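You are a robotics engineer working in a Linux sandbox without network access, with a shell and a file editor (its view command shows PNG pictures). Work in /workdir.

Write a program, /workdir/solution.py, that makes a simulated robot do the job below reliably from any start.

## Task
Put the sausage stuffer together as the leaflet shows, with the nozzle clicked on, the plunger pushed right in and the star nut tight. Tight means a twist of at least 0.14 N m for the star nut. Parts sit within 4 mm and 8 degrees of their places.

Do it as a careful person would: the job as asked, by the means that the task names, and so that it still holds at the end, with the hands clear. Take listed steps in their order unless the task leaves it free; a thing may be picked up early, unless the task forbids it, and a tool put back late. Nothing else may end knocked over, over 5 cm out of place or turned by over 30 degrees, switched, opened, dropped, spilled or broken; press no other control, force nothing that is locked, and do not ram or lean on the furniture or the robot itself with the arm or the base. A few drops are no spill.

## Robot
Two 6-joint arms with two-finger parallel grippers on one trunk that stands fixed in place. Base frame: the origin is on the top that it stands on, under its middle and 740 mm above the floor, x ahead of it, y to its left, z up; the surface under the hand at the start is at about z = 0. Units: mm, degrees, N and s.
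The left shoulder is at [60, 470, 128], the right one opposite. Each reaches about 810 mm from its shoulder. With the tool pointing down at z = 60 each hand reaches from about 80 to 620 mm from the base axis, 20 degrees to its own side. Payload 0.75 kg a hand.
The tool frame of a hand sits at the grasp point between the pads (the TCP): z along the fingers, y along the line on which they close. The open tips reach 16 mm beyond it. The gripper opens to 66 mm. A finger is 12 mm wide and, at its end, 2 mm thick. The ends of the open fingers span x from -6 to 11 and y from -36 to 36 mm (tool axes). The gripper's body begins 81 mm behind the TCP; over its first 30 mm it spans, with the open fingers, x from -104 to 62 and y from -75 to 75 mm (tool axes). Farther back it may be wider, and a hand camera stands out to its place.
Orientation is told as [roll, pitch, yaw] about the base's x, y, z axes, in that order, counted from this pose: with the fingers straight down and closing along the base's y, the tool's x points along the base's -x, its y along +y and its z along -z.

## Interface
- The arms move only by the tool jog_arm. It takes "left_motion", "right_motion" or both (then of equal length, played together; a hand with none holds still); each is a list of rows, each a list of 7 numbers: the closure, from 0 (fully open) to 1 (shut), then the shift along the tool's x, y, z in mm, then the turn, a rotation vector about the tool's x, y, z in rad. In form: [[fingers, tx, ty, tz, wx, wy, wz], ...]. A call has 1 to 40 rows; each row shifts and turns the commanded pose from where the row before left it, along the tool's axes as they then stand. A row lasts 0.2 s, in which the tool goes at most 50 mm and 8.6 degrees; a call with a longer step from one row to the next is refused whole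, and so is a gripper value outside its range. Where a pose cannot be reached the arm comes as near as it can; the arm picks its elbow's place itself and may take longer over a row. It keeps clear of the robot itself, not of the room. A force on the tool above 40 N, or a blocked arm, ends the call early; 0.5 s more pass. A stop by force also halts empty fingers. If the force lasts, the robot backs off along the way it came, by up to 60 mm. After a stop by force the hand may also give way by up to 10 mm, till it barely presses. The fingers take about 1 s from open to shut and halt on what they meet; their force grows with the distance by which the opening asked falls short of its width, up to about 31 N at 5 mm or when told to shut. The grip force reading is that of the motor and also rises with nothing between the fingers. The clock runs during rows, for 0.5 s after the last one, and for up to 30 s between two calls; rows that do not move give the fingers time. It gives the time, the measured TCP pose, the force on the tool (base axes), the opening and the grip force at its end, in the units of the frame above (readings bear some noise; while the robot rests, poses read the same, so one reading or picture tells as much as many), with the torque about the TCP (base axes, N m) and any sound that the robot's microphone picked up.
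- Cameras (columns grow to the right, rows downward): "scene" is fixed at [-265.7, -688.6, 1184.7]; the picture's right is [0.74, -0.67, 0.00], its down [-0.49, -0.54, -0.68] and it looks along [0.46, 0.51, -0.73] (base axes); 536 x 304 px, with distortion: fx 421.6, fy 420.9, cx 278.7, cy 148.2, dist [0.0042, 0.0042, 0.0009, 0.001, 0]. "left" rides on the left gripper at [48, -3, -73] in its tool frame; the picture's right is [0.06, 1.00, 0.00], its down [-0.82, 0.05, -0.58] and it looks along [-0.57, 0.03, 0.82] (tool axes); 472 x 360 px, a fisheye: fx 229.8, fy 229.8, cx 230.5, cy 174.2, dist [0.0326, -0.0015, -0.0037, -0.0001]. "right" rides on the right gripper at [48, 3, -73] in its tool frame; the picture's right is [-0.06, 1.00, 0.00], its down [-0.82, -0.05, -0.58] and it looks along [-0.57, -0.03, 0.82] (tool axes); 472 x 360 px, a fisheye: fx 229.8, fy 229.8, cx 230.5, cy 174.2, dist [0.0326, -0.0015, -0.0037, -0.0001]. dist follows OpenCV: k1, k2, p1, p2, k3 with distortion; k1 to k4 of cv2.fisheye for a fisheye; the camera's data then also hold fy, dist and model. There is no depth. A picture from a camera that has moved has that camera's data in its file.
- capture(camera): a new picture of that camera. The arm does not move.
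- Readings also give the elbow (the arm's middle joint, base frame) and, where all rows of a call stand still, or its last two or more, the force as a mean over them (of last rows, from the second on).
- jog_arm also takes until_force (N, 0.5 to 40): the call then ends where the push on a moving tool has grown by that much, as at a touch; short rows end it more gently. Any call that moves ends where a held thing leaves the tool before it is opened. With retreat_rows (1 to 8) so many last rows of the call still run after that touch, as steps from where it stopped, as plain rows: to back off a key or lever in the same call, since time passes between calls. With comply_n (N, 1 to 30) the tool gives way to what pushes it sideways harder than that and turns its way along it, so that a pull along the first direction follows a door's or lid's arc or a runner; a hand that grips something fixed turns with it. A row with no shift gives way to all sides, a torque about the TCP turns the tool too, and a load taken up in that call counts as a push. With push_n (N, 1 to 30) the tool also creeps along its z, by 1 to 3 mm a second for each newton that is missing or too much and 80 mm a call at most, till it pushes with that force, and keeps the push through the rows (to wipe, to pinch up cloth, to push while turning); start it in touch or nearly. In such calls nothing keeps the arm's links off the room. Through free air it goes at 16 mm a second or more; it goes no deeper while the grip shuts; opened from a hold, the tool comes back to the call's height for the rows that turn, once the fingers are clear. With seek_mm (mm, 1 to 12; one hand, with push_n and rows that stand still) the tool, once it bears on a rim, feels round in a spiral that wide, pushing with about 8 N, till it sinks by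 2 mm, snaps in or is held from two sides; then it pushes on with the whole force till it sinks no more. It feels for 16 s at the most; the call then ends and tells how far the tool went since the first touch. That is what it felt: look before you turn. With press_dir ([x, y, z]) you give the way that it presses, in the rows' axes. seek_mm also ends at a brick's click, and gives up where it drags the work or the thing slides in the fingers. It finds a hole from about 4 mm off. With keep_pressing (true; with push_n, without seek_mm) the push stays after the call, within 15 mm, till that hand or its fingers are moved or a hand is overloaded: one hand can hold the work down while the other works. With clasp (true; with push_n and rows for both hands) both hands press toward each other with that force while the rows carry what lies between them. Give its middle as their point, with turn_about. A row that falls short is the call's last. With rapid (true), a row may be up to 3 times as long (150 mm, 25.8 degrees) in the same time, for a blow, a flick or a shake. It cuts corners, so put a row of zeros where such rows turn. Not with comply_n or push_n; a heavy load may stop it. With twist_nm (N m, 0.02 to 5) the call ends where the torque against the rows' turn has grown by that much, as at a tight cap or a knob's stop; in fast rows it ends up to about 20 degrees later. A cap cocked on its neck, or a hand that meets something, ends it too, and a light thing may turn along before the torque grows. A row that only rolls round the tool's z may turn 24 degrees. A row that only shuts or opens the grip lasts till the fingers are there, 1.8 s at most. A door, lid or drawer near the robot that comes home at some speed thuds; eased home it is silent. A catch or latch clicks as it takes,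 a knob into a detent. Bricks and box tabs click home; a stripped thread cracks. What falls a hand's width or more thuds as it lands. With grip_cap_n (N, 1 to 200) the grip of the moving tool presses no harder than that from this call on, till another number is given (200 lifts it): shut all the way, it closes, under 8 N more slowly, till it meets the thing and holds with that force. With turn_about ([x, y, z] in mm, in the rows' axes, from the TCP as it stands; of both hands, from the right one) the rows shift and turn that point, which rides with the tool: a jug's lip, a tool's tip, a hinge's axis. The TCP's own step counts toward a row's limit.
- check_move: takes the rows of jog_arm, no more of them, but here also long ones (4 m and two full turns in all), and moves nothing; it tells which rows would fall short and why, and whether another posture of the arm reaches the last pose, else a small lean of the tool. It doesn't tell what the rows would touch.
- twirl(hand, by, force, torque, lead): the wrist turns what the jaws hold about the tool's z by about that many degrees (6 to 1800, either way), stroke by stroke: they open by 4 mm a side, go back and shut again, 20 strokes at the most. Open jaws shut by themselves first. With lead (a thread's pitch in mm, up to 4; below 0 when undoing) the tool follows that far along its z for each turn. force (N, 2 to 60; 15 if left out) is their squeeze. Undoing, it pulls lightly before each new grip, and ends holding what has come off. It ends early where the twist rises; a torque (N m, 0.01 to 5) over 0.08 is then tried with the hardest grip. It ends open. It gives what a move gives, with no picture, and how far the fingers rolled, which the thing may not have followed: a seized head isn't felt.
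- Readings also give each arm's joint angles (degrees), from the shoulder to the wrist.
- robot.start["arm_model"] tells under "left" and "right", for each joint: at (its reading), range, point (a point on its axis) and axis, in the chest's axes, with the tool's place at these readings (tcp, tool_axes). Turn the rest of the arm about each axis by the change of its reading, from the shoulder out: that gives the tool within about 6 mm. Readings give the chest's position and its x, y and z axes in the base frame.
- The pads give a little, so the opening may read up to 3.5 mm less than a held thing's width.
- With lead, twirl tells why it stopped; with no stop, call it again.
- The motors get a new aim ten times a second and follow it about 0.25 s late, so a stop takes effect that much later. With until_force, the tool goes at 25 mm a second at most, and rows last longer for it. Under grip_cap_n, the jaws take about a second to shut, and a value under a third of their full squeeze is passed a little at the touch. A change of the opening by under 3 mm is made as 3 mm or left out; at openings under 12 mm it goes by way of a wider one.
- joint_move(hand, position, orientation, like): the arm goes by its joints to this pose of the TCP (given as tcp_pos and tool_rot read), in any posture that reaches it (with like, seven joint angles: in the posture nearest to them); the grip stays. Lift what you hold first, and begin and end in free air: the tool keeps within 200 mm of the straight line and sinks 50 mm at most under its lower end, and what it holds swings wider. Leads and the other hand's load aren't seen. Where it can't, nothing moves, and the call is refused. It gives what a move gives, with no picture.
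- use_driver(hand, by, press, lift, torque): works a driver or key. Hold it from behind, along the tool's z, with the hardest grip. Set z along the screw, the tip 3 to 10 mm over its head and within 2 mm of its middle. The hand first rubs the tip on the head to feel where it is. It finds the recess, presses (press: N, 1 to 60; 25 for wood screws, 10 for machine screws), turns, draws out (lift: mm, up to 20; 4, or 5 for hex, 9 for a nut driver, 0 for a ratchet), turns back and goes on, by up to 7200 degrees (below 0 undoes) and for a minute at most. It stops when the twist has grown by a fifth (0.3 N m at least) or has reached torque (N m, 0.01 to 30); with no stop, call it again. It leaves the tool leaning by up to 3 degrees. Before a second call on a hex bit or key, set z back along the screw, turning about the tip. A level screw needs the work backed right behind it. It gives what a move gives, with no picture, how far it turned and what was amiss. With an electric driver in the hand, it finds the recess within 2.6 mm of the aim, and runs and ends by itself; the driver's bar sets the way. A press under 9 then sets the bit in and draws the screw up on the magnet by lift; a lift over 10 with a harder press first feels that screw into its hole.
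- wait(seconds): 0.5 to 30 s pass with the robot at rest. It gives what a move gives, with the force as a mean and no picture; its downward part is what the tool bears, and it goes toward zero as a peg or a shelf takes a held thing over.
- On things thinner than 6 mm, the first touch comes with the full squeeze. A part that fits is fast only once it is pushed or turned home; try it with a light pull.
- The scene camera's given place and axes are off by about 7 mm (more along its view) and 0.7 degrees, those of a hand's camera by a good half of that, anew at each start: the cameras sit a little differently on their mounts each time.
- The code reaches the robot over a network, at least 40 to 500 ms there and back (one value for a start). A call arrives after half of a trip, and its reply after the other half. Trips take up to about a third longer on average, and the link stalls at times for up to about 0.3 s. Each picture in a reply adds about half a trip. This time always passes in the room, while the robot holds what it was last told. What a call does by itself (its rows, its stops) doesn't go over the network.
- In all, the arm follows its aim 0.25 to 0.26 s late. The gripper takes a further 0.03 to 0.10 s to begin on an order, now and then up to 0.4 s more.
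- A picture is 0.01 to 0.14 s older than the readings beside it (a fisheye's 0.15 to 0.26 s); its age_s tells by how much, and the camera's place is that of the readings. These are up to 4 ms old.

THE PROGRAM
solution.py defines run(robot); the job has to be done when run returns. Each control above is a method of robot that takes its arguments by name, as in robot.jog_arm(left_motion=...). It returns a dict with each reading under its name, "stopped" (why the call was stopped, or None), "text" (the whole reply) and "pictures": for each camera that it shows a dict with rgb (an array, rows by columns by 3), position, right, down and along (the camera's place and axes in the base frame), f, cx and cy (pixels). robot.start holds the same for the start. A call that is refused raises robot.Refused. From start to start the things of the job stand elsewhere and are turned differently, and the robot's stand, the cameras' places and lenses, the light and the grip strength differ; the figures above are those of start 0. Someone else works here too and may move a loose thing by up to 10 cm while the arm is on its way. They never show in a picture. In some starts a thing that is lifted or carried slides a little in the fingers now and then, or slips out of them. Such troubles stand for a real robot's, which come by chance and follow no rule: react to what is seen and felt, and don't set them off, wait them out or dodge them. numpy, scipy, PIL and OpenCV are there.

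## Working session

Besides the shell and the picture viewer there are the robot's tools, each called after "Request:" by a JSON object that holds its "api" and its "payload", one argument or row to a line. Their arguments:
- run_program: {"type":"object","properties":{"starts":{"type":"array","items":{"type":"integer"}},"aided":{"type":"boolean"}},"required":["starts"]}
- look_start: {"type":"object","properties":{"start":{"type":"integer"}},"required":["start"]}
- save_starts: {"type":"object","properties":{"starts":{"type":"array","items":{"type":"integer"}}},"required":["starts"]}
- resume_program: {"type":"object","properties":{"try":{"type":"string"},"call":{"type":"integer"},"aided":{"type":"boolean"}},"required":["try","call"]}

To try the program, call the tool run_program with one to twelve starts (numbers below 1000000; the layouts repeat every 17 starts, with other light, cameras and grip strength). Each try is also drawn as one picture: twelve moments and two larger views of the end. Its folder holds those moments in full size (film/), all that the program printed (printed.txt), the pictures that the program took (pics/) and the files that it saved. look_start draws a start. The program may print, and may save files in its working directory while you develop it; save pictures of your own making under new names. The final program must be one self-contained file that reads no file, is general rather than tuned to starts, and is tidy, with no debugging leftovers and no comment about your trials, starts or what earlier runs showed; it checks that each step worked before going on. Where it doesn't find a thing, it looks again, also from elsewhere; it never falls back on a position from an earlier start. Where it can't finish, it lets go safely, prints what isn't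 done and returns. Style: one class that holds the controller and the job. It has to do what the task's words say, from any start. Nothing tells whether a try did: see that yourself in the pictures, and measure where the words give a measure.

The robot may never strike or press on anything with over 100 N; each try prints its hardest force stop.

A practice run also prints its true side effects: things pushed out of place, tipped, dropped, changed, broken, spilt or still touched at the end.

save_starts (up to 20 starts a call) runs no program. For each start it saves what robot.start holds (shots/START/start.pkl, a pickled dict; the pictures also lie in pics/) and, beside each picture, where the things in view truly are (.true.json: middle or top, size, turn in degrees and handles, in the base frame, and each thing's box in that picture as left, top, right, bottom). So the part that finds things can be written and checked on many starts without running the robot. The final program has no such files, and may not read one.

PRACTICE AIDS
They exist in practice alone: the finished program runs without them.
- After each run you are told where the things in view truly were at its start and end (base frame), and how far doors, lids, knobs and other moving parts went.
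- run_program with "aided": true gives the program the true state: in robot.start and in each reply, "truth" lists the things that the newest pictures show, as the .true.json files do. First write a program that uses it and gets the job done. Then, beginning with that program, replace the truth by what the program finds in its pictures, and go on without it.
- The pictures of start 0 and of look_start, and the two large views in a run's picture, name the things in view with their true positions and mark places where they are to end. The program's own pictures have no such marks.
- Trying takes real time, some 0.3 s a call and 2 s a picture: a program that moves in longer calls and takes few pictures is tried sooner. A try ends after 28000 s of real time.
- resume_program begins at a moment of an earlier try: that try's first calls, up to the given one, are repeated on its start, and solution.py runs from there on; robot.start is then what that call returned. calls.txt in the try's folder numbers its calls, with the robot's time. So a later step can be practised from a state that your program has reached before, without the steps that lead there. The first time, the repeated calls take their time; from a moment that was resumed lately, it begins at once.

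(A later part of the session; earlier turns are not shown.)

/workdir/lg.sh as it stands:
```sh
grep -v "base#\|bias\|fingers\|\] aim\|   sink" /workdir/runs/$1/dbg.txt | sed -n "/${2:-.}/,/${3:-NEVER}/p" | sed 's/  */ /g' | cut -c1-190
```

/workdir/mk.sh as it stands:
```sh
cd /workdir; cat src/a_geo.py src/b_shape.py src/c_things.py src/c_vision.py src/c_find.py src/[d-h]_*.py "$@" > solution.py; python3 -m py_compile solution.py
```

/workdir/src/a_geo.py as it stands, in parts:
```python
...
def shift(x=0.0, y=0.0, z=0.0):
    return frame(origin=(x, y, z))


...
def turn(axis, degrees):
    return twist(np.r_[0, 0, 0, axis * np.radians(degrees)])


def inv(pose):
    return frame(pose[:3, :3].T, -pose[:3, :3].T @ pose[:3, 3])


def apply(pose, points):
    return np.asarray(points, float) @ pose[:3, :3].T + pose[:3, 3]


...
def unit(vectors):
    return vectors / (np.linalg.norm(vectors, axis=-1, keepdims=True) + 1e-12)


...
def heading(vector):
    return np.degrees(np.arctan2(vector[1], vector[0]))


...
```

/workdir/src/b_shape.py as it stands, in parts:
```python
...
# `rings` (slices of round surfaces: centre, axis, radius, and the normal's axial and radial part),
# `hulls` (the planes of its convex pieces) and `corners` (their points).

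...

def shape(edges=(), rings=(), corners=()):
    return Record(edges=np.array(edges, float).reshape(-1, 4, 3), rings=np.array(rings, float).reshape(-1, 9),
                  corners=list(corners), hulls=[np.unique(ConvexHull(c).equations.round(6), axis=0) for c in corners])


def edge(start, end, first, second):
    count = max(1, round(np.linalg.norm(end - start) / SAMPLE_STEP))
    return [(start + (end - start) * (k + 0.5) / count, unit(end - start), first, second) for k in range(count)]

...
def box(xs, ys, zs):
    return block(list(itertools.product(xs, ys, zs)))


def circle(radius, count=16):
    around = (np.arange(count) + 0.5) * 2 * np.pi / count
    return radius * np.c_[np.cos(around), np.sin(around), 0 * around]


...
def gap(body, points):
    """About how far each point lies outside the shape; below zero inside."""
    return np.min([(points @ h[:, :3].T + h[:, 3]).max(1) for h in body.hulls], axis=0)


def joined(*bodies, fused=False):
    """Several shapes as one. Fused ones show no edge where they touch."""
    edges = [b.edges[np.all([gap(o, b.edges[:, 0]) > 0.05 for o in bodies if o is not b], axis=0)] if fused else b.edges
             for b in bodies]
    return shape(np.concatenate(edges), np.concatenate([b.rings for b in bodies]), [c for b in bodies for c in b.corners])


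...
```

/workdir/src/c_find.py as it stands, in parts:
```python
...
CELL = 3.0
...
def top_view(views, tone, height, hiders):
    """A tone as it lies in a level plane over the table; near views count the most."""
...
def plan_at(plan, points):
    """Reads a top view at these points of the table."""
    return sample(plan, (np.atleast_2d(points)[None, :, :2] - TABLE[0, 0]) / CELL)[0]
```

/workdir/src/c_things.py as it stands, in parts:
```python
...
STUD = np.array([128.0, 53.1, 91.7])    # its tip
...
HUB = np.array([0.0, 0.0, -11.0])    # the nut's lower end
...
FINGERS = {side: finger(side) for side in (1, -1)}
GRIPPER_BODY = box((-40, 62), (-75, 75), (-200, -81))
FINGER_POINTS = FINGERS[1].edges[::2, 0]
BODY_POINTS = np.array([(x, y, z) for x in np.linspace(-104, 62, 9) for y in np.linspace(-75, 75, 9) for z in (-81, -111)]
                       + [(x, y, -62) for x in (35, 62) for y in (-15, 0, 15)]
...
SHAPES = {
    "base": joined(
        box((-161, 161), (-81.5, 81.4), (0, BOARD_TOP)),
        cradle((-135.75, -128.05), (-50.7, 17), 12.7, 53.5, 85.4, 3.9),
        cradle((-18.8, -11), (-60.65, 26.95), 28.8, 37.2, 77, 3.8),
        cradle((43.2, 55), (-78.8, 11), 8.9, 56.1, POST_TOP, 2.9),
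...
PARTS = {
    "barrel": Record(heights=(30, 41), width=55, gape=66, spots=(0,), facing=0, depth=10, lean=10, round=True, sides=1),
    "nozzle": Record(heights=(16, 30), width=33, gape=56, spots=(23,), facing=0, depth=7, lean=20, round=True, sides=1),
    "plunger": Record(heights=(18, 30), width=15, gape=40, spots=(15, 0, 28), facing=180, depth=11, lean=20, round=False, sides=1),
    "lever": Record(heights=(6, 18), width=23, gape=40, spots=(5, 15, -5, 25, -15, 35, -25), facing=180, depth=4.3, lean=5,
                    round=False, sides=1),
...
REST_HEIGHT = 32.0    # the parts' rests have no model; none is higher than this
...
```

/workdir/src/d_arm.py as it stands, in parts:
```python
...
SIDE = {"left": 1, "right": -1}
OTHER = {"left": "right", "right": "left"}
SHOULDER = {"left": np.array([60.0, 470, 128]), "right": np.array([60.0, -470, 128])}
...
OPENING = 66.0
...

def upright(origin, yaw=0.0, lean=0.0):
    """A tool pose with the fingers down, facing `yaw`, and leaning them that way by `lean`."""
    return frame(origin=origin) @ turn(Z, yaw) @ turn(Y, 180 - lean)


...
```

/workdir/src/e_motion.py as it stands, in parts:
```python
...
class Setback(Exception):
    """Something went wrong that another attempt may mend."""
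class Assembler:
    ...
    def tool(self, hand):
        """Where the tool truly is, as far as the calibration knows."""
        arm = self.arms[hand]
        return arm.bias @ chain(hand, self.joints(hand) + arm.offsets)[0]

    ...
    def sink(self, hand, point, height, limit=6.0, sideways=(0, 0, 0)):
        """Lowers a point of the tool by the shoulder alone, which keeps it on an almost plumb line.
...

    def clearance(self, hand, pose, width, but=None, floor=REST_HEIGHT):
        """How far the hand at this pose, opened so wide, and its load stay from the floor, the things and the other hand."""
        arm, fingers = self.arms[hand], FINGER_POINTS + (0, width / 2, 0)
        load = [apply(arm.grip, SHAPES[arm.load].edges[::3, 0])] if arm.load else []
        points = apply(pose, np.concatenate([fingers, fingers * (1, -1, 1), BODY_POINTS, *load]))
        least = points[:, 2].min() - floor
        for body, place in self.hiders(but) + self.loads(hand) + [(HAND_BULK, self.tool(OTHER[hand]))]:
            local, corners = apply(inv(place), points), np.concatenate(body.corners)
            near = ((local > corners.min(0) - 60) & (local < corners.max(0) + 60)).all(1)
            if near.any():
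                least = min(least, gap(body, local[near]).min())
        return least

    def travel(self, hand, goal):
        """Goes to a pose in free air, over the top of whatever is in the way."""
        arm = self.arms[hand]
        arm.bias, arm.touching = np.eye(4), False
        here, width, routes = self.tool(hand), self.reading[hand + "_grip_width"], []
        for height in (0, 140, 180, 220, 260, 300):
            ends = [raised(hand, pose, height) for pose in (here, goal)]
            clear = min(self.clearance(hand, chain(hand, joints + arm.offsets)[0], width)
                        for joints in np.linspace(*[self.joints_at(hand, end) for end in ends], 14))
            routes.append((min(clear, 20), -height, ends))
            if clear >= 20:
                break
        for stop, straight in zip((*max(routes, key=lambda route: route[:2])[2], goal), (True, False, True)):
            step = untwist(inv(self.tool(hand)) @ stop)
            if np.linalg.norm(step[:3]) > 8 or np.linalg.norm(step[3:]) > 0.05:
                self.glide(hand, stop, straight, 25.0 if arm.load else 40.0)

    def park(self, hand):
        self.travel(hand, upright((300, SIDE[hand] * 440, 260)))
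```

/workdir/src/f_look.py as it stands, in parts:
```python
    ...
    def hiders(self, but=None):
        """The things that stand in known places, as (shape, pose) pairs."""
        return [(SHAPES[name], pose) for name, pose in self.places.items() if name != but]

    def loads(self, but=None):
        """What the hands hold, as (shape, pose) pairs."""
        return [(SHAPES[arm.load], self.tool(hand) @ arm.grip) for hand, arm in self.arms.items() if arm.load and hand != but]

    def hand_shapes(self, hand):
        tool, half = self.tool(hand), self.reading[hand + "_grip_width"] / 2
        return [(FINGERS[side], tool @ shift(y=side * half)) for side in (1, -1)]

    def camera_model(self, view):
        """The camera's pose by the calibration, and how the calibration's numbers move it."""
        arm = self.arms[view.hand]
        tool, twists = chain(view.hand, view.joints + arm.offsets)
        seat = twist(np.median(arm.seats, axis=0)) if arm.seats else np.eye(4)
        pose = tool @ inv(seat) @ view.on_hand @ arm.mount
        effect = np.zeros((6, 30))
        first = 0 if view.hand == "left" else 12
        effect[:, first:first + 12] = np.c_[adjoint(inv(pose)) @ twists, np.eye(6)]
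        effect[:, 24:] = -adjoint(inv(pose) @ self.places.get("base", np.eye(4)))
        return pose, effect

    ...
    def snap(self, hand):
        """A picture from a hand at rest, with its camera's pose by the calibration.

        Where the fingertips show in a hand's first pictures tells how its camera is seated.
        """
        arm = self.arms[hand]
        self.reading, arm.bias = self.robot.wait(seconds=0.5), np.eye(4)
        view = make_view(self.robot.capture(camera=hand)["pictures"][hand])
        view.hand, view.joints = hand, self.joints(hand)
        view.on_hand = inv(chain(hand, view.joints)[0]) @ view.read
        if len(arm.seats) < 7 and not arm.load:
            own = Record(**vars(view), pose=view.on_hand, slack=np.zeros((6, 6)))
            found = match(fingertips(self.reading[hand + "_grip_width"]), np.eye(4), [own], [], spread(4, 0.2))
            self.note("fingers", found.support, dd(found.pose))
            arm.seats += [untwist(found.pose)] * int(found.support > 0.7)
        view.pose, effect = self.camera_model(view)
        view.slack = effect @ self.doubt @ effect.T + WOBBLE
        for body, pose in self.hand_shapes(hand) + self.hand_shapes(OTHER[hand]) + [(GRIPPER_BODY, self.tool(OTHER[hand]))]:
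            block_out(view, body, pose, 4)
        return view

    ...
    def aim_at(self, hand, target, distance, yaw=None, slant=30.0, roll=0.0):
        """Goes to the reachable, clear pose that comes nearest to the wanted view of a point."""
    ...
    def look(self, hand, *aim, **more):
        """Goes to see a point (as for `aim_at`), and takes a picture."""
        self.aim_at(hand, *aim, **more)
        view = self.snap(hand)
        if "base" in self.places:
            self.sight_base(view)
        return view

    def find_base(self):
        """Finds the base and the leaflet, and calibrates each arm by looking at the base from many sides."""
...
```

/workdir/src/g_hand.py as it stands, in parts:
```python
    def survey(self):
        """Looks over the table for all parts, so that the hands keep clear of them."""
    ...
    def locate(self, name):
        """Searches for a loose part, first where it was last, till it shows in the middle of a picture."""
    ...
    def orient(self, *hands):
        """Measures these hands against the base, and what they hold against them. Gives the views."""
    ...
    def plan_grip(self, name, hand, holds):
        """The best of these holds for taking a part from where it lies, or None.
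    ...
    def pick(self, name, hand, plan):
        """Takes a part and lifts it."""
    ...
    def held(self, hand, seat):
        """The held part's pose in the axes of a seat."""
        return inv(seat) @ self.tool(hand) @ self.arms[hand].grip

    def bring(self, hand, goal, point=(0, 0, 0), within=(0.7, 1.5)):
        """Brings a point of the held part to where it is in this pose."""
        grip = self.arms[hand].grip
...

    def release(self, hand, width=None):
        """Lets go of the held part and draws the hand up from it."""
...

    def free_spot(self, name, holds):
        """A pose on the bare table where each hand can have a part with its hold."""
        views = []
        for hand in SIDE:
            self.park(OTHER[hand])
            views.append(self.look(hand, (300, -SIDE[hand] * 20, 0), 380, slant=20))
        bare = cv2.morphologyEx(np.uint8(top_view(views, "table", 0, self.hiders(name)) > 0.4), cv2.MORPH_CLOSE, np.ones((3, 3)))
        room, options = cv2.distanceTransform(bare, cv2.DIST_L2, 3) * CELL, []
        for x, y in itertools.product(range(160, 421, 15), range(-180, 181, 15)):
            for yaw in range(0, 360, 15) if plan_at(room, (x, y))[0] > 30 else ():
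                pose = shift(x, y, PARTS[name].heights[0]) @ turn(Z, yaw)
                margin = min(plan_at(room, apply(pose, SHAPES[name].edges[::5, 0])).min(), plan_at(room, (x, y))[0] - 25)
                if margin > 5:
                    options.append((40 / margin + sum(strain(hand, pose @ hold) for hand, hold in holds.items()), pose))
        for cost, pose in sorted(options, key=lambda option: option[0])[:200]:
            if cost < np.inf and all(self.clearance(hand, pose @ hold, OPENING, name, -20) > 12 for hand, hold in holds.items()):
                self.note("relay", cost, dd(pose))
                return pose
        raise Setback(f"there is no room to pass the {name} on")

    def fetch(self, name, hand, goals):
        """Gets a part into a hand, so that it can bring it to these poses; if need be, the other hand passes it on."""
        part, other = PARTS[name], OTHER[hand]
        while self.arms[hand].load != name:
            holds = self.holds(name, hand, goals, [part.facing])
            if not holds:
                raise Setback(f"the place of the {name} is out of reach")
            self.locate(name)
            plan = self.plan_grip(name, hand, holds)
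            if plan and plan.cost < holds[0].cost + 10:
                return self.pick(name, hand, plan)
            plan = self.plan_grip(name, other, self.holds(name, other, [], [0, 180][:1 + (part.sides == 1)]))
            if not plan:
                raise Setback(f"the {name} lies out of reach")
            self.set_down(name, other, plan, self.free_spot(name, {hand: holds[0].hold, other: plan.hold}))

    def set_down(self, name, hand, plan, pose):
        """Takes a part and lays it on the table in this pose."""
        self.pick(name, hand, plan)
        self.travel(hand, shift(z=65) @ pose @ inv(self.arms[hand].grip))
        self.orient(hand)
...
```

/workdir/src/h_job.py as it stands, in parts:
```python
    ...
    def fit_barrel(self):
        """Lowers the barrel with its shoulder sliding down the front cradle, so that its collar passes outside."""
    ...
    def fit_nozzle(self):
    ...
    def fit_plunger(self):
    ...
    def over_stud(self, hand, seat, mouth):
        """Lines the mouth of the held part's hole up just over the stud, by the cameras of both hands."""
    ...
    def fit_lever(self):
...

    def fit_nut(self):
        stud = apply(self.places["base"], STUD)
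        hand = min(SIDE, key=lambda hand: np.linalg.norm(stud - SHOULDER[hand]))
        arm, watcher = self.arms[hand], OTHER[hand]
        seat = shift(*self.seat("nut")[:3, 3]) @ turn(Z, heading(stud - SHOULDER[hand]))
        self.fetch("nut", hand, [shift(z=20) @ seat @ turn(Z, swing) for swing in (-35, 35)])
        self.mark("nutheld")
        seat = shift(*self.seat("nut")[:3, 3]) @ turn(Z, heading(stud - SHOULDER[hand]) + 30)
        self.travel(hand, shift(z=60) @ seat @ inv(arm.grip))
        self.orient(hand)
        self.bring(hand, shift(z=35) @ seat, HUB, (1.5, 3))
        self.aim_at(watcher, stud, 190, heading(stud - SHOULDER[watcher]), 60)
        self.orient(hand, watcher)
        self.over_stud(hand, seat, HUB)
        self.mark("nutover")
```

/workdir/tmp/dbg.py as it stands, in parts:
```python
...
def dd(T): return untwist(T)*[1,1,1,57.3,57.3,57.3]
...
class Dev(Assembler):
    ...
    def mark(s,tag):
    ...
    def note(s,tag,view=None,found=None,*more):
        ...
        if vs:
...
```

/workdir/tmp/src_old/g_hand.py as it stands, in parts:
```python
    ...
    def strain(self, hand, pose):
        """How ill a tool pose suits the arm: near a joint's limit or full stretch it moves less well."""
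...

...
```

```bash
cd /workdir && python3 - <<'E'
p='src/b_shape.py'; s=open(p).read()
s=s.replace('''def joined(*bodies''','''def skin(body):
    """Points all over a shape's edges and round surfaces."""
    centre, axis, radius = body.rings[::2, :3], body.rings[::2, 3:6], body.rings[::2, 6:7]
    across = unit(np.cross(axis, (1, 2, 3)))
    return np.concatenate([body.edges[::2, 0], *[centre + radius * (x * across + y * np.cross(axis, across)) for x, y, _ in circle(1)]])


def distance(first, second):
    """About how far apart two shapes are, each given with its pose; below zero where they overlap."""
    least = 100.0
    for (body, pose), (other, place) in ((first, second), (second, first)):
        points, corners = apply(inv(pose) @ place, other.skin), np.concatenate(body.corners)
        near = ((points > corners.min(0) - 40) & (points < corners.max(0) + 40)).all(1)
        least = min(least, gap(body, points[near]).min(initial=least))
    return least


def joined(*bodies''')
s=s.replace('''def shape(edges=(), rings=(), corners=()):
    return Record(edges=np.array(edges, float).reshape(-1, 4, 3), rings=np.array(rings, float).reshape(-1, 9),
                  corners=list(corners), hulls=[np.unique(ConvexHull(c).equations.round(6), axis=0) for c in corners])
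''','''def shape(edges=(), rings=(), corners=()):
    edges, rings = np.array(edges, float).reshape(-1, 4, 3), np.array(rings, float).reshape(-1, 9)
    centre, axis, radius = rings[::2, :3], rings[::2, 3:6], rings[::2, 6:7]
    across = unit(np.cross(axis, (1, 2, 3)))
    skin = [edges[::2, 0]] + [centre + radius * (x * across + y * np.cross(axis, across)) for x, y, _ in circle(1)]
    return Record(edges=edges, rings=rings, skin=np.concatenate(skin), corners=list(corners),
                  hulls=[np.unique(ConvexHull(c).equations.round(6), axis=0) for c in corners])
''')
a=s.index('def skin(body)'); b=s.index('def distance(first')
s=s[:a]+s[b:]
s=s.replace("# `hulls` (the planes of its convex pieces) and `corners` (their points).","# `skin` (points on both), `hulls` (the planes of its convex pieces) and `corners` (their points).")
s=s.replace('def distance(first, second)','def apart(first, second)')
open(p,'w').write(s)

p='src/c_things.py'; s=open(p).read()
a=s.index('GRIPPER_BODY = '); b=s.index('SLOT = ')
s=s[:a]+'''GRIPPER_BODY = box((-40, 62), (-75, 75), (-200, -81))
WRIST = joined(box((-104, 62), (-75, 75), (-111, -81)), box((-50, 50), (-50, 50), (-230, -111)), box((35, 62), (-17, 17), (-81, -60)))
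'''+s[b:]
open(p,'w').write(s)

p='src/e_motion.py'; s=open(p).read()
a=s.index('    def clearance('); b=s.index('    def travel(')
s=s[:a]+'''    def clearance(self, hand, pose, width, but=None, floor=REST_HEIGHT):
        """How far the hand at this pose, opened so wide, and its load stay from the floor, the things and the other hand."""
        arm, other = self.arms[hand], OTHER[hand]
        own = hand_shapes(pose, width) + [(WRIST, pose)] + ([(SHAPES[arm.load], pose @ arm.grip)] if arm.load else [])
        others = self.hiders(but) + self.loads(hand) + self.fingers_of(other) + [(WRIST, self.tool(other))]
        lowest = min(apply(place, np.concatenate(body.corners))[:, 2].min() for body, place in own)
        return min(lowest - floor, *(apart(first, second) for first in own for second in others))

'''+s[b:]
s=s.replace('own = hand_shapes(pose, width) +','own = finger_shapes(pose, width) +')
open(p,'w').write(s)

p='src/f_look.py'; s=open(p).read()
a=s.index('    def hand_shapes('); b=s.index('    def camera_model(')
s=s[:a]+'''    def fingers_of(self, hand):
        return finger_shapes(self.tool(hand), self.reading[hand + "_grip_width"])

'''+s[b:]
s=s.replace('self.hand_shapes(','self.fingers_of(')
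open(p,'w').write(s)

p='src/d_arm.py'; s=open(p).read()
s=s.replace('''def upright(''','''def finger_shapes(tool, width):
    return [(FINGERS[side], tool @ shift(y=side * width / 2)) for side in (1, -1)]


def upright(''')
open(p,'w').write(s)
E
grep -n "FINGER_POINTS\|BODY_POINTS\|HAND_BULK\|hand_shapes" src/* tmp/dev.py | cut -c1-100; cat tmp/dev.py | head -40
```

```text
import sys,pickle,glob,time
sys.path.insert(0,'/workdir/tmp')
from mont import mont
ORDER=['a_geo','b_shape','c_things','c_vision','c_find','d_arm','e_motion','f_look','g_hand','h_job']
import os
for _f in ORDER:
    if os.path.exists(f'/workdir/src/{_f}.py') and _f<'e': exec(compile(open(f'/workdir/src/{_f}.py').read(),_f,'exec'))
exec(compile(''.join(open(f'/workdir/src/{_f}.py').read() for _f in ORDER if _f>='e' and os.path.exists(f'/workdir/src/{_f}.py')),'cls','exec'))
np.set_printoptions(suppress=True,linewidth=200,precision=2)
def draw(view,items,s=2,gamma=.75,hiders=(),mask=True,crop=None):
    im=cv2.resize(np.ascontiguousarray(view.lens['rgb'][:,:,::-1]),None,fx=s,fy=s,interpolation=cv2.INTER_CUBIC)
    im=(255*(im/255.)**gamma).astype(np.uint8)
    if mask:
        b=cv2.resize(view.blocked,None,fx=s,fy=s,interpolation=cv2.INTER_NEAREST); im[(b-cv2.erode(b,np.ones((2,2))))>0]=(255,0,255)
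    for k,(m,T) in enumerate(items):
        v=seen_edges(view,m,T,[it for j,it in enumerate(items) if j!=k]+list(hiders))
        for p in v.pixels: cv2.circle(im,tuple(np.round(((p+.5)*s-.5)*16).astype(int)),int(6+2*s),[(0,255,0),(255,255,0),(0,255,255),(255,128,0)][k%4],-1,cv2.LINE_AA,4)
    if crop is not None:
        c,r=crop; c=project(view,apply(inv(view.pose),c)); r=np.ones(2,int)*r
        x,y=np.clip(c,r,np.array([472,360])-r).astype(int); im=im[(y-r[1])*s:(y+r[1])*s,(x-r[0])*s:(x+r[0])*s]
    return np.ascontiguousarray(im[::-1,::-1])
def readpose(r,h): return frame(Rotation.from_euler('xyz',r[h+'_tool_rot'],degrees=True).as_matrix(),r[h+'_tcp_pos'])@turn(Y,180)
def dd(T): return untwist(T)*[1,1,1,57.3,57.3,57.3]
import json
NAMES={'stuffer barrel':'barrel','plunger':'plunger','stuffer lever':'lever','sausage nozzle':'nozzle','star nut':'nut','leaflet':'leaflet'}
def truth_of(st):
    out={}
    for f in glob.glob(f'/workdir/shots/{st%17}/pics/*.true.json'):
        for t in json.load(open(f))['things']: out[NAMES.get(t['name'],t['name'])]=t
    return out
def load(path):
    d=pickle.load(open(path,'rb'))
    for v in d['views']:
        w=make_view(v.lens); v.colour,v.light=w.colour,w.light
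    return d
HEIGHT=dict(barrel=42,nozzle=30,plunger=32,lever=10,nut=11,leaflet=0)
def rect(v,T,xs,ys,s=10,plane=None):
    eye=apply(inv(T),v.pose[:3,3]); 
    side=unit(np.cross(X,eye*[0,1,1])) if plane is None else plane
    gx,gy=np.meshgrid(np.arange(xs[0],xs[1],1/s),np.arange(ys[0],ys[1],1/s))
```

```bash
cd /workdir && python3 - <<'E'
p='src/h_job.py'; s=open(p).read()
a=s.index('    def fit_nut(self):')
s=s[:a]+'''    def nut_plan(self):
        """The hand that is nearer to the stud, and the nut's pose on the stud as it faces that hand."""
        seat = self.seat("nut")[:3, 3]
        hand = min(SIDE, key=lambda hand: np.linalg.norm(seat - SHOULDER[hand]))
        return hand, shift(*seat) @ turn(Z, heading(seat - SHOULDER[hand]))

    def nut_goals(self):
        return [shift(z=20) @ self.nut_plan()[1] @ turn(Z, swing) for swing in (-35, 35)]

    def clear_nut(self):
        """Moves the nut aside if the nozzle, once it is on, would bar the way to it."""
        self.locate("nut")
        if np.linalg.norm((self.places["nut"] - self.seat("nozzle"))[:2, 3]) < 150:
            hand = self.nut_plan()[0]
            self.pass_on("nut", "left", hand, self.holds("nut", hand, self.nut_goals(), [0])[0].hold)

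    def fit_nut(self):
        stud = apply(self.places["base"], STUD)
        hand = self.nut_plan()[0]
        arm, watcher = self.arms[hand], OTHER[hand]
        self.fetch("nut", hand, self.nut_goals())
        self.mark("nutheld")
        seat = self.nut_plan()[1] @ turn(Z, -30)
        self.travel(hand, shift(z=60) @ seat @ inv(arm.grip))
        self.orient(hand)
        self.bring(hand, shift(z=35) @ seat, HUB, (1.5, 3))
        self.aim_at(watcher, stud, 190, heading(stud - SHOULDER[watcher]), 60)
        self.orient(hand, watcher)
        self.over_stud(hand, seat, HUB)
        self.mark("nutover")
'''
open(p,'w').write(s)
p='src/g_hand.py'; s=open(p).read()
a=s.index('    def free_spot(')
s=s[:a]+'''    def free_spot(self, name, holds):
        """A pose on the bare table where the hands can have a part with these (hand, hold) pairs."""
        views = []
        for hand in SIDE:
            self.park(OTHER[hand])
            views.append(self.look(hand, (300, -SIDE[hand] * 20, 0), 380, slant=20))
        bare = cv2.morphologyEx(np.uint8(top_view(views, "table", 0, self.hiders(name)) > 0.4), cv2.MORPH_CLOSE, np.ones((3, 3)))
        room, options = cv2.distanceTransform(bare, cv2.DIST_L2, 3) * CELL, []
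        for x, y in itertools.product(range(160, 421, 15), range(-180, 181, 15)):
            for yaw in range(0, 360, 15) if plan_at(room, (x, y))[0] > 30 else ():
                pose = shift(x, y, PARTS[name].heights[0]) @ turn(Z, yaw)
                margin = min(plan_at(room, apply(pose, SHAPES[name].skin[::3])).min(), plan_at(room, (x, y))[0] - 25)
                if margin > 5:
                    options.append((40 / margin + sum(strain(hand, pose @ hold) for hand, hold in holds), pose))
        for cost, pose in sorted(options, key=lambda option: option[0])[:200]:
            if cost < np.inf and all(self.clearance(hand, pose @ hold, OPENING, name, -20) > 12 for hand, hold in holds):
                self.note("relay", cost, dd(pose))
                return pose
        raise Setback(f"there is no room to pass the {name} on")

    def fetch(self, name, hand, goals):
        """Gets a part into a hand, so that it can bring it to these poses; if need be, the other hand passes it on."""
        holds = self.holds(name, hand, goals, [PARTS[name].facing])
        if not holds:
            raise Setback(f"the place of the {name} is out of reach")
        for _ in range(3):
            self.locate(name)
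            plan = self.plan_grip(name, hand, holds)
            if plan and plan.cost < holds[0].cost + 10:
                return self.pick(name, hand, plan)
            self.pass_on(name, OTHER[hand], hand, holds[0].hold)
        raise Setback(f"the {name} cannot be passed on")

    def pass_on(self, name, hand, taker, hold):
        """Lays a part on a free spot of the table, where the taker can have it with this hold."""
        plan = self.plan_grip(name, hand, self.holds(name, hand, [], [0, 180][:1 + (PARTS[name].sides == 1)]))
        if not plan:
            raise Setback(f"the {name} lies out of reach")
        pose = self.free_spot(name, [(hand, plan.hold), (taker, hold)])
        self.pick(name, hand, plan)
        self.travel(hand, shift(z=65) @ pose @ inv(self.arms[hand].grip))
        self.orient(hand)
        self.bring(hand, shift(z=45) @ pose, within=(3, 4))
        self.bring(hand, shift(z=7) @ pose, within=(3, 3))
        self.sink(hand, self.arms[hand].grip[:3, 3], pose[2, 3] - 2, 2)
        self.note("laid", dd(self.held(hand, pose)))
        self.release(hand)
'''
open(p,'w').write(s)
E
cat > tmp/x3.py <<'E'
def script(a):
    a.find_base(); a.survey(); a.mark('survey')
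    a.fit_barrel(); a.mark('barrel')
    a.clear_nut(); a.mark('cleared')
    a.fit_nozzle(); a.mark('nozzle')
    a.fit_plunger(); a.mark('plunger')
    a.fit_lever(); a.mark('lever')
    a.fit_nut()
E
sh mk.sh tmp/dbg.py tmp/x3.py
```

```text
(no output)
```

Request:
{"api": "run_program", "payload": {
  "starts": [0,2],
  "aided": true
}}

```text
start 0: the program ran to its end; ended at 353 s after 236 calls; force stops 0; side effects: st nozzle is still touched; picture: runs/020_start0/film.png
truly, at the start (base frame, mm): stuffer barrel middle [273.0, 259.0, 42.0], turned 10.0 degrees; plunger middle [308.0, -132.0, 33.0], turned -83.0 degrees; stuffer lever middle [570.0, -306.0, 8.0], turned -90.0 degrees; sausage nozzle middle [446.0, 379.0, 30.0], turned -141.0 degrees; star nut middle [448.0, 276.0, 11.0], turned 154.0 degrees; plunger rest middle [307.0, -124.0, 14.0], turned -83.0 degrees; barrel rest middle [269.0, 260.0, 15.0], turned -80.0 degrees; nozzle rest middle [444.0, 374.0, 13.0], turned -121.0 degrees; lever rest middle [561.0, -272.0, 8.0], turned 180.0 degrees; leaflet middle [703.0, 117.0, 133.0], turned -89.0 degrees
truly, at the end (base frame, mm): stuffer barrel middle [419.0, 117.0, 81.0], turned -20.0 degrees; plunger middle [308.0, -132.0, 33.0], turned -83.0 degrees; stuffer lever middle [570.0, -306.0, 8.0], turned -90.0 degrees; sausage nozzle middle [420.0, 214.0, 46.0], turned 69.0 degrees; star nut middle [264.0, 79.0, 11.0], turned -121.0 degrees; barrel rest middle [269.0, 260.0, 15.0], turned -80.0 degrees; nozzle rest middle [444.0, 374.0, 13.0], turned -121.0 degrees; leaflet middle [703.0, 117.0, 133.0], turned -89.0 degrees; plunger rest middle [307.0, -124.0, 14.0], turned -83.0 degrees; lever rest middle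 [561.0, -272.0, 8.0], turned 180.0 degrees
tart).max() / 0.7) + 3)[1:])
    ~~~~~~~~~~^^^^^^^^^^^^^^^^^^^^^^^^^^^^^^^^^^^^^^^^^^^^^^^^^^^^^^^^^^^^^^^^^^^^^^^^^^
  File "solution.py", line 710, in drive
    raise Setback(stopped)
<run_path>.Setback: stopped in row 3 (left hand): the arm was blocked; the commanded pose is now the measured one

start 2: the program ran to its end; ended at 775 s after 587 calls; force stops 0; side effects: st nut is still touched; picture: runs/020_start2/film.png
truly, at the start (base frame, mm): stuffer barrel middle [192.0, 253.0, 42.0], turned 30.0 degrees; plunger middle [279.0, -96.0, 33.0], turned -53.0 degrees; stuffer lever middle [455.0, -230.0, 8.0], turned -106.0 degrees; sausage nozzle middle [327.0, 401.0, 30.0], turned -75.0 degrees; star nut middle [550.0, 393.0, 11.0], turned -100.0 degrees; barrel rest middle [188.0, 253.0, 15.0], turned -60.0 degrees; nozzle rest middle [330.0, 397.0, 13.0], turned -55.0 degrees; leaflet middle [691.0, 198.0, 133.0], turned -92.0 degrees
truly, at the end (base frame, mm): stuffer barrel middle [419.0, 219.0, 68.0], turned -1.0 degrees; plunger middle [420.0, 158.0, 68.0], turned -90.0 degrees; stuffer lever middle [401.0, 79.0, 78.0], turned 144.0 degrees; sausage nozzle middle [419.0, 326.0, 69.0], turned -164.0 degrees; star nut middle [490.0, 15.0, 109.0], turned 72.0 degrees; lever rest middle [496.0, -181.0, 8.0], turned -160.0 degrees; plunger rest middle [275.0, -90.0, 14.0], turned -53.0 degrees; leaflet middle [691.0, 198.0, 133.0], turned -92.0 degrees; barrel rest middle [188.0, 253.0, 15.0], turned -60.0 degrees; nozzle rest middle [330.0, 397.0, 13.0], turned -55.0 degrees
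```

```bash
cd /workdir; for r in $(ls runs | tail -2); do echo == $r; sh lg.sh $r "MARK barrel" "MARK cleared"; sh lg.sh $r "MARK lever call"; done
```

```text
== 020_start0
MARK barrel call 136 t=215
 located#30 s0.91 w29 l0.97 [446.8 275.8 10.6] ypr 3.9 0.1 -0.1 nut
237s [147] relay 1.5 [265. 75. 11. 0. 0. 90.]
237s [147] plan 0.0 [ 0.8 0. 12.7 0. 165. 0. ] [ 0.8 0. 12.7 0. 165. 0. ]
 spot#33 s0.86 w54 l1.00 [447.6 276.1 9.4] ypr 4.1 0.8 -0.4 nut
 spot#34 s0.80 w63 l1.00 [447.8 275.9 9.5] ypr 4.2 1.0 -0.4 nut
 spot#35 s0.74 w75 l1.00 [447.4 276.2 9.8] ypr 4.3 0.3 0.2 nut
263s [167] shut 30.8 31.3 [-0.6 0.5 -0. 0.9 -0.9 0.3]
 gauge#36 s0.83 w53 l0.00 [446.5 278.2 64.2] ypr 4.2 0.1 0.5 nut 30.8 [ 0.3 0.3 -0.5 -0.1 -0.2 0.1]
 gauge#37 s0.83 w53 l0.00 [266.3 72.5 81. ] ypr 90.4 0.2 -0.1 nut 30.8 [-0.1 -0.4 0.1 0.3 -0.7 0.6]
278s [176] bring [ 0.2 0.4 -2.3 0. -0.1 0.3] [ 0.2 0.4 -2.3] [0.6, -1.6, 1.3]
280s [177] bring [ 1.7 -0.2 -1.3 0.2 0.2 0.2] [ 1.7 -0.2 -1.3] [0.2, -1.2, 2.7]
283s [181] laid [ 4.2 0.5 -1.6 0.5 -0.6 0.2]
MARK cleared call 185 t=289
== 020_start2
MARK barrel call 133 t=204
 located#30 s0.72 w23 l1.00 [550.9 391.1 7.8] ypr -11.9 -1.3 -1.3 nut
226s [143] relay 0.51 [235. 105. 11. 0. 0. 165.]
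226s [143] plan 0.0 [ 0.8 0. 12.7 0. 165. 0. ] [ 0.8 0. 12.7 0. 165. 0. ]
 spot#33 s0.86 w54 l0.90 [551. 392.4 9.8] ypr -9.3 1.5 1.6 nut
 spot#34 s0.81 w65 l0.80 [551.4 392.4 9.9] ypr -9.2 1.3 1.0 nut
 spot#35 s0.75 w77 l0.95 [551.5 392.1 10. ] ypr -10.3 1.0 -0.5 nut
261s [174] shut 31.0 25.0 [-0.5 -1. -0. 0.1 -0.2 -0.1]
 gauge#36 s0.80 w50 l0.00 [550.4 391. 63.8] ypr -8.7 -0.3 0.3 nut 31.0 [ 0.2 0.5 -0.1 1. 0.4 1.7]
 gauge#37 s0.80 w48 l0.00 [233. 102.7 76. ] ypr 164.2 -0.2 -0.9 nut 31.0 [ 0.6 0.4 0.3 -0.8 0.1 -0.4]
281s [184] bring [-0.1 -0.1 -0.5 -0.3 -0.2 -0.3] [-0.1 -0.1 -0.5] [0.4, -1.7, 2.7]
283s [185] bring [ 0.3 -1.8 -2.9 -0.4 -0.4 -0.1] [ 0.3 -1.8 -2.9] [0.6, 0.4, 1.6]
286s [189] laid [ 0.4 -2.3 -1.5 -0.5 -0.5 -0.1]
MARK cleared call 193 t=292
MARK lever call 515 t=701
 located#92 s0.91 w26 l0.98 [235.2 107.6 8.8] ypr -16.4 1.2 -1.9 nut
705s [518] plan 2.72 [ -1.7 0. 13.1 0. 155. 0. ] [ -0.8 1.5 13.1 78.7 136.3 -17.5]
 spot#93 s0.81 w55 l0.99 [235.9 107.1 9. ] ypr -15.9 0.8 -1.2 nut
 spot#94 s0.81 w69 l1.00 [235.8 106.9 9.4] ypr -15.5 0.7 -0.7 nut
 spot#95 s0.73 w83 l1.00 [235.7 107.7 10.1] ypr -14.8 0.1 -0.5 nut
730s [542] shut 31.0 25.3 [-1.3 0.8 -0.9 -0.3 -0.9 0.2]
 gauge#96 s0.76 w57 l0.00 [235.8 107.2 68.4] ypr -77.4 0.8 -0.1 nut 31.0 [ 0.3 -0.1 -0.4 0.5 -0.4 -2.3]
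MARK nutheld call 545 t=733
 gauge#97 s0.76 w58 l0.00 [491.4 14.9 150.7] ypr -76.6 -0.6 -1.0 nut 31.0 [-0.4 0.1 0.1 -0.1 0.1 -0. ]
744s [552] bring [ 0.3 -0.6 0.9 -0. 0. 0. ] [ 0.3 -0.6 0.9] [9.5, -8.4, 1.2]
 gauge#98,99 s0.74 w66 l0.00 [490.7 11.3 131.8] ypr -76.3 -0.6 0.1 nut 31.0 [-0.7 -0.3 0.7 -0.1 -0. 0.2]
761s [568] bring [-0.3 0.9 1.3 0.3 -0.1 0.3] [-0.3 0.9 1.3] [-0.5, 0.4, -3.9]
 gauge#100,101 s0.76 w69 l0.00 [490.8 15. 116.2] ypr -73.7 1.9 0.3 nut 31.0 [ 2. 0. -1.6 -0.3 -0.2 2.5]
763s [572] over [ 0.3 1.4 10.9]
772s [583] bring [-0.4 -0.5 -1.5 -0.2 0.4 -0.1] [-0.5 -0.6 -1.5] [-7.6, 6.7, -2.0]
 gauge#102,103 s0.76 w67 l0.00 [490.8 12.6 108.1] ypr -76.8 -1.9 -0.3 nut 31.0 [-1.9 -0.2 1.3 0.3 0.2 0.3]
775s [587] over [ 0. -0.4 2.9]
MARK nutover call 587 t=775
cpu 88.6
```

```bash
cd /workdir && sh lg.sh 020_start0 "MARK survey" "MARK barrel"; sh lg.sh 020_start0 "MARK cleared" "Traceback"; sh lg.sh 020_start2 "MARK cleared" "MARK nozzle" | tail -22
```

```text
MARK survey call 66 t=126
 located#20 s0.62 w118 l0.95 [271.8 259.1 41.9] ypr -79.9 0.5 0.0 barrel
144s [69] plan 0.05 [ 2.8 0. 7.2 0. 170. 0. ] [ 2.8 0. 7.2 0. 170. 0. ]
 spot#21 s0.64 w153 l0.92 [272.4 258.8 42. ] ypr -80.1 0.3 0.0 barrel
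 spot#22 s0.65 w196 l0.91 [272.3 259. 41.9] ypr -80.2 0.2 0.0 barrel
 spot#23 s0.66 w217 l0.88 [272.7 259.1 41.9] ypr -80.2 0.1 0.0 barrel
171s [93] shut 54.8 30.9 [ 2.3 -0.5 0.3 -0.3 0. -0.4]
 gauge#24 s0.67 w239 l0.00 [269.5 261.8 96.7] ypr -79.9 -0.5 -0.7 barrel 54.8 [-0.3 0.4 -0.3 -0. -0.3 0.3]
 gauge#25 s0.75 w267 l0.00 [419.9 112.7 138.9] ypr -90.1 -0.0 0.2 barrel 54.8 [ 0.1 0.6 -0.1 0. 0. -0. ]
184s [102] bring [ 0.3 0.8 1.4 -0. 0. -0.4] [0.3 0.8 1.4] [1.3, -0.2, 0.6]
192s [111] bring [-0.3 -0.2 -0.9 -0.6 0.4 0.2] [-0.3 -0.4 -0.5] [-2.8, 3.2, -2.4]
 gauge#26 s0.77 w272 l0.00 [419.4 116.9 97.2] ypr -90.0 -0.5 -1.0 barrel 54.8 [-0.4 -0.5 0.4 0. 0. 0.1]
194s [114] down [-0.4 -1.1 23.6 -0.9 0.3 -0.1] [8.5, -9.1, -1.5]
 gauge#27 s0.77 w258 l0.00 [418.1 118.3 82.4] ypr -90.3 -1.6 -1.6 barrel 54.5 [ 0.2 0.2 -0.1 0. 1.1 -0.1]
199s [121] down [ 0.3 -1.2 14.7 -1.6 1.6 -0.2] [-2.7, 0.3, 0.6]
201s [122] down [ 0.8 -0.7 12.3 -0.3 -0.2 0.2] [-0.9, 0.3, 9.6]
 gauge#28 s0.75 w261 l0.00 [418.8 117.3 79.8] ypr -90.1 -4.1 -0.7 barrel 54.5 [ 0.6 -0.1 -0.2 -0.2 4.2 -0.1]
207s [130] down [ 1.3 -0.5 12.1 -0.7 4.1 0.1] [-6.3, 5.4, 14.3]
 part#29 s0.78 w189 l0.00 [418.7 117.6 80.4] ypr -90.1 -3.8 -0.7 barrel [ 1. -0.6 12.7 -0.7 3.9 0. ]
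MARK barrel call 136 t=215
MARK cleared call 185 t=289
 located#38 s0.91 w40 l0.99 [445.3 378.2 25. ] ypr -121.4 -2.1 -0.0 nozzle
295s [189] plan 0.0 [ 23.3 0. 10.9 0. 160. 0. ] [ 23.3 0. 10.9 0. 160. 0. ]
 spot#39 s0.89 w55 l0.89 [446. 377.5 29.7] ypr -121.3 -1.5 -0.0 nozzle
 spot#40 s0.91 w73 l0.81 [446.6 377.8 30.4] ypr -121.2 -1.0 -0.0 nozzle
 spot#41 s0.92 w90 l0.59 [446.8 378.1 30.5] ypr -121.3 -0.8 -0.0 nozzle
323s [207] shut 32.9 31.1 [-0.1 -0.1 -0.4 0.4 -0.1 0.1]
 gauge#42 s0.90 w72 l0.00 [445.4 378.1 86.9] ypr -121.2 -0.8 -0.4 nozzle 32.9 [0.1 0.3 0.1 0. 0.3 0.3]
 gauge#43 s0.88 w68 l0.00 [421.7 267.3 93.2] ypr -89.6 -0.2 0.3 nozzle 32.9 [ 0.1 0.1 -0. -0. -0.3 0.1]
338s [222] bring [-0.2 -0.7 -1. -0. 0. -0.2] [-0.2 -0.8 -1. ] [1.5, -2.0, 0.8]
 gauge#44 s0.92 w72 l0.00 [418.8 249.5 66.1] ypr -90.3 -0.1 -0.0 nozzle 32.9 [ 0.1 0.2 -0.1 -0. 0.1 0.1]
342s [227] bring [-0.2 -0.1 -0.4 -0. 0. 0.1] [-0.2 -0.1 -0.4] [-2.7, 2.4, -0.7]
343s [228] push 2 [-14. -2.4 0.2 -0.1 -0.2 -0.2] [-1.3, 0.2, -1.0]
344s [229] push 4 [-13.4 -2.4 0.5 -0.2 -0.1 0.5] [-3.9, 6.0, 0.6]
345s [230] push 7 [-13. -2.5 0.4 -0.3 0.2 0.6] [-6.5, 11.6, -2.7]
347s [231] push 10 [-11.8 -2.8 -0.5 -0.6 0.1 0.9] [-4.6, 11.8, -3.2]
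348s [232] push 14 [-2.4 -4.7 1. -0.1 -0.6 0. ] [-3.4, 12.4, -2.3]
349s [233] push 18 [ 1.5 -2. 0.3 -0.3 -0.5 0.8] [-5.4, 17.1, -2.7]
351s [234] push 22 [ 1.8 -1.9 0.2 -0.3 -0.5 0.7] [-4.4, 21.9, -3.2]
352s [235] push 26 [ 2.9 -1.5 -0.3 -0.2 -0.5 0.5] [-2.0, 24.8, -4.5]
 [236] TEXT stopped in row 3 (left hand): the arm was blocked; the commanded pose is now the measured one ['stops so far: 1', 'stopped in row 3 (left hand): the arm was blocked; the commande
Traceback (most recent call last):
301s [196] plan 0.41 [ 24.3 0. 10.7 0. 165. 0. ] [ 24.3 0.9 10.6 -0.9 164.9 -7.2]
 spot#39 s0.96 w61 l1.00 [328.4 399.3 30.8] ypr -55.3 0.2 0.0 nozzle
 spot#40 s0.96 w77 l1.00 [328.4 399.4 31. ] ypr -55.2 -0.1 0.0 nozzle
 spot#41 s0.96 w95 l1.00 [328.7 399.4 31.2] ypr -55.2 -0.9 0.0 nozzle
320s [212] shut 33.0 25.0 [ 0.2 1. -0. 0. 0.1 -0.1]
 gauge#42 s0.95 w73 l0.00 [327.6 399.5 90.2] ypr -55.2 -1.1 -5.2 nozzle 33.0 [ 0.3 0.1 0.3 0. 0.1 -0. ]
 gauge#43 s0.90 w69 l0.00 [421. 367.5 91.8] ypr -89.6 -0.3 -0.1 nozzle 33.0 [-0. -0. 0.1 -0. 0.2 0. ]
331s [221] bring [ 0.7 0.4 -0.4 -0.1 -0.3 -0.4] [ 0.7 0.1 -0.1] [1.9, -0.5, 0.5]
 gauge#44 s0.94 w72 l0.00 [421.5 347.7 67.6] ypr -90.4 0.3 -0.1 nozzle 33.0 [ 0.2 -0.2 -0.1 0. -0.1 0. ]
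336s [227] bring [ 0.3 0.3 -0.5 -0.1 0.2 0.1] [ 0.3 0.4 -0.7] [-2.9, 1.6, -0.9]
337s [228] push 2 [-13.8 -2. 0.3 -0.5 0.1 -0.6] [0.3, 0.2, -0.7]
338s [229] push 4 [-9.6 -1.7 0.6 -0.2 -0.2 -0.2] [0.2, 1.6, -1.8]
339s [230] push 7 [-6.5 -0.9 1.2 -0.2 -0.3 0.1] [-2.4, 6.5, -2.4]
340s [231] push 10 [-4.3 -0.9 1.6 -0.2 -0.4 0.4] [-1.0, 9.6, -3.2]
342s [232] push 14 [-3.6 -1.3 1.5 -0.2 -0.3 0.5] [-1.2, 14.5, -0.6]
343s [233] push 18 [-2.8 -0.8 1.5 -0.1 -0.3 0.2] [-5.0, 18.3, -3.8]
 [234] TEXT None ['heard: snap']
344s [234] push 22 [ 1.6 -0.6 1.4 -0.2 -0.5 0.3] [-0.5, 18.1, -6.5]
 part#45 s0.74 w112 l0.00 [420.6 215.9 67.3] ypr -89.8 -0.0 -0.7 barrel [ 1.8 -0.6 -0.5 -0.7 0. 0.2]
 part#45 s0.95 w58 l0.00 [420.3 322.4 68.5] ypr -89.8 -0.0 -0.2 nozzle [-0.2 -0.9 0.7 -0.2 0. 0.2]
MARK nozzle call 240 t=353
```

```bash
cd /workdir && python3 tmp/sv.py -c 2 -s 2 020_start0 26 27 28 29r; for r in 017_start0 017_start2 020_start2; do sh lg.sh $r "MARK survey" "MARK barrel" | grep -a "down\|part" ; done
```

```text
182s [106] down [-0.3 0.6 30.3 0.3 -0.4 -0. ] [6.5, -6.9, -2.3]
190s [117] down [-0.1 0.7 15.5 -0.7 0.9 -0.1] [-1.9, -1.8, -1.8]
192s [118] down [ 1. 0.2 5. 0.1 -0.4 -0.1] [6.7, -6.1, -2.9]
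198s [127] down [ 1. 0.2 0.1 -0.3 0.1 0.1] [-5.6, 5.3, 1.8]
 part#29 s0.76 w175 l0.00 [420.2 117.6 68.3] ypr -89.9 -0.0 -0.3 barrel [ 1.1 0.8 0.6 -0.3 0.1 0.2]
168s [99] down [-0.2 0.2 26.9 -0.6 0.3 0.3] [5.6, -4.0, -1.8]
172s [105] down [ 0. -1. 16.6 -1.6 0.9 0.2] [-5.4, 1.2, -2.6]
174s [106] down [ 0.7 0.8 5. -0.2 -0. 0.3] [5.2, -3.3, -1.6]
180s [114] down [ 0.5 0.8 0.6 -1.2 0.3 0.2] [-6.8, 4.2, 15.0]
 part#29 s0.78 w210 l0.00 [422. 217.1 68.1] ypr -89.9 0.0 -1.1 barrel [ 0.3 0.9 0.3 -1.1 -0. 0.2]
179s [107] down [ 0.1 0.6 30. 0. -0.1 0.1] [6.3, -4.6, -3.1]
187s [117] down [-0.1 0.5 16.3 -1.4 0.9 0.2] [-3.9, 2.0, -0.5]
189s [118] down [ 1.4 0.3 7.3 -0.2 -0.3 0.2] [3.7, -3.3, -1.4]
195s [127] down [ 1.2 0.4 0.8 -1.1 0.4 0.2] [-4.0, 4.5, 7.7]
 part#29 s0.78 w209 l0.00 [422.2 216.4 68. ] ypr -89.7 -0.0 -0.9 barrel [ 1.2 0.9 0.3 -0.9 0. 0.3]
```

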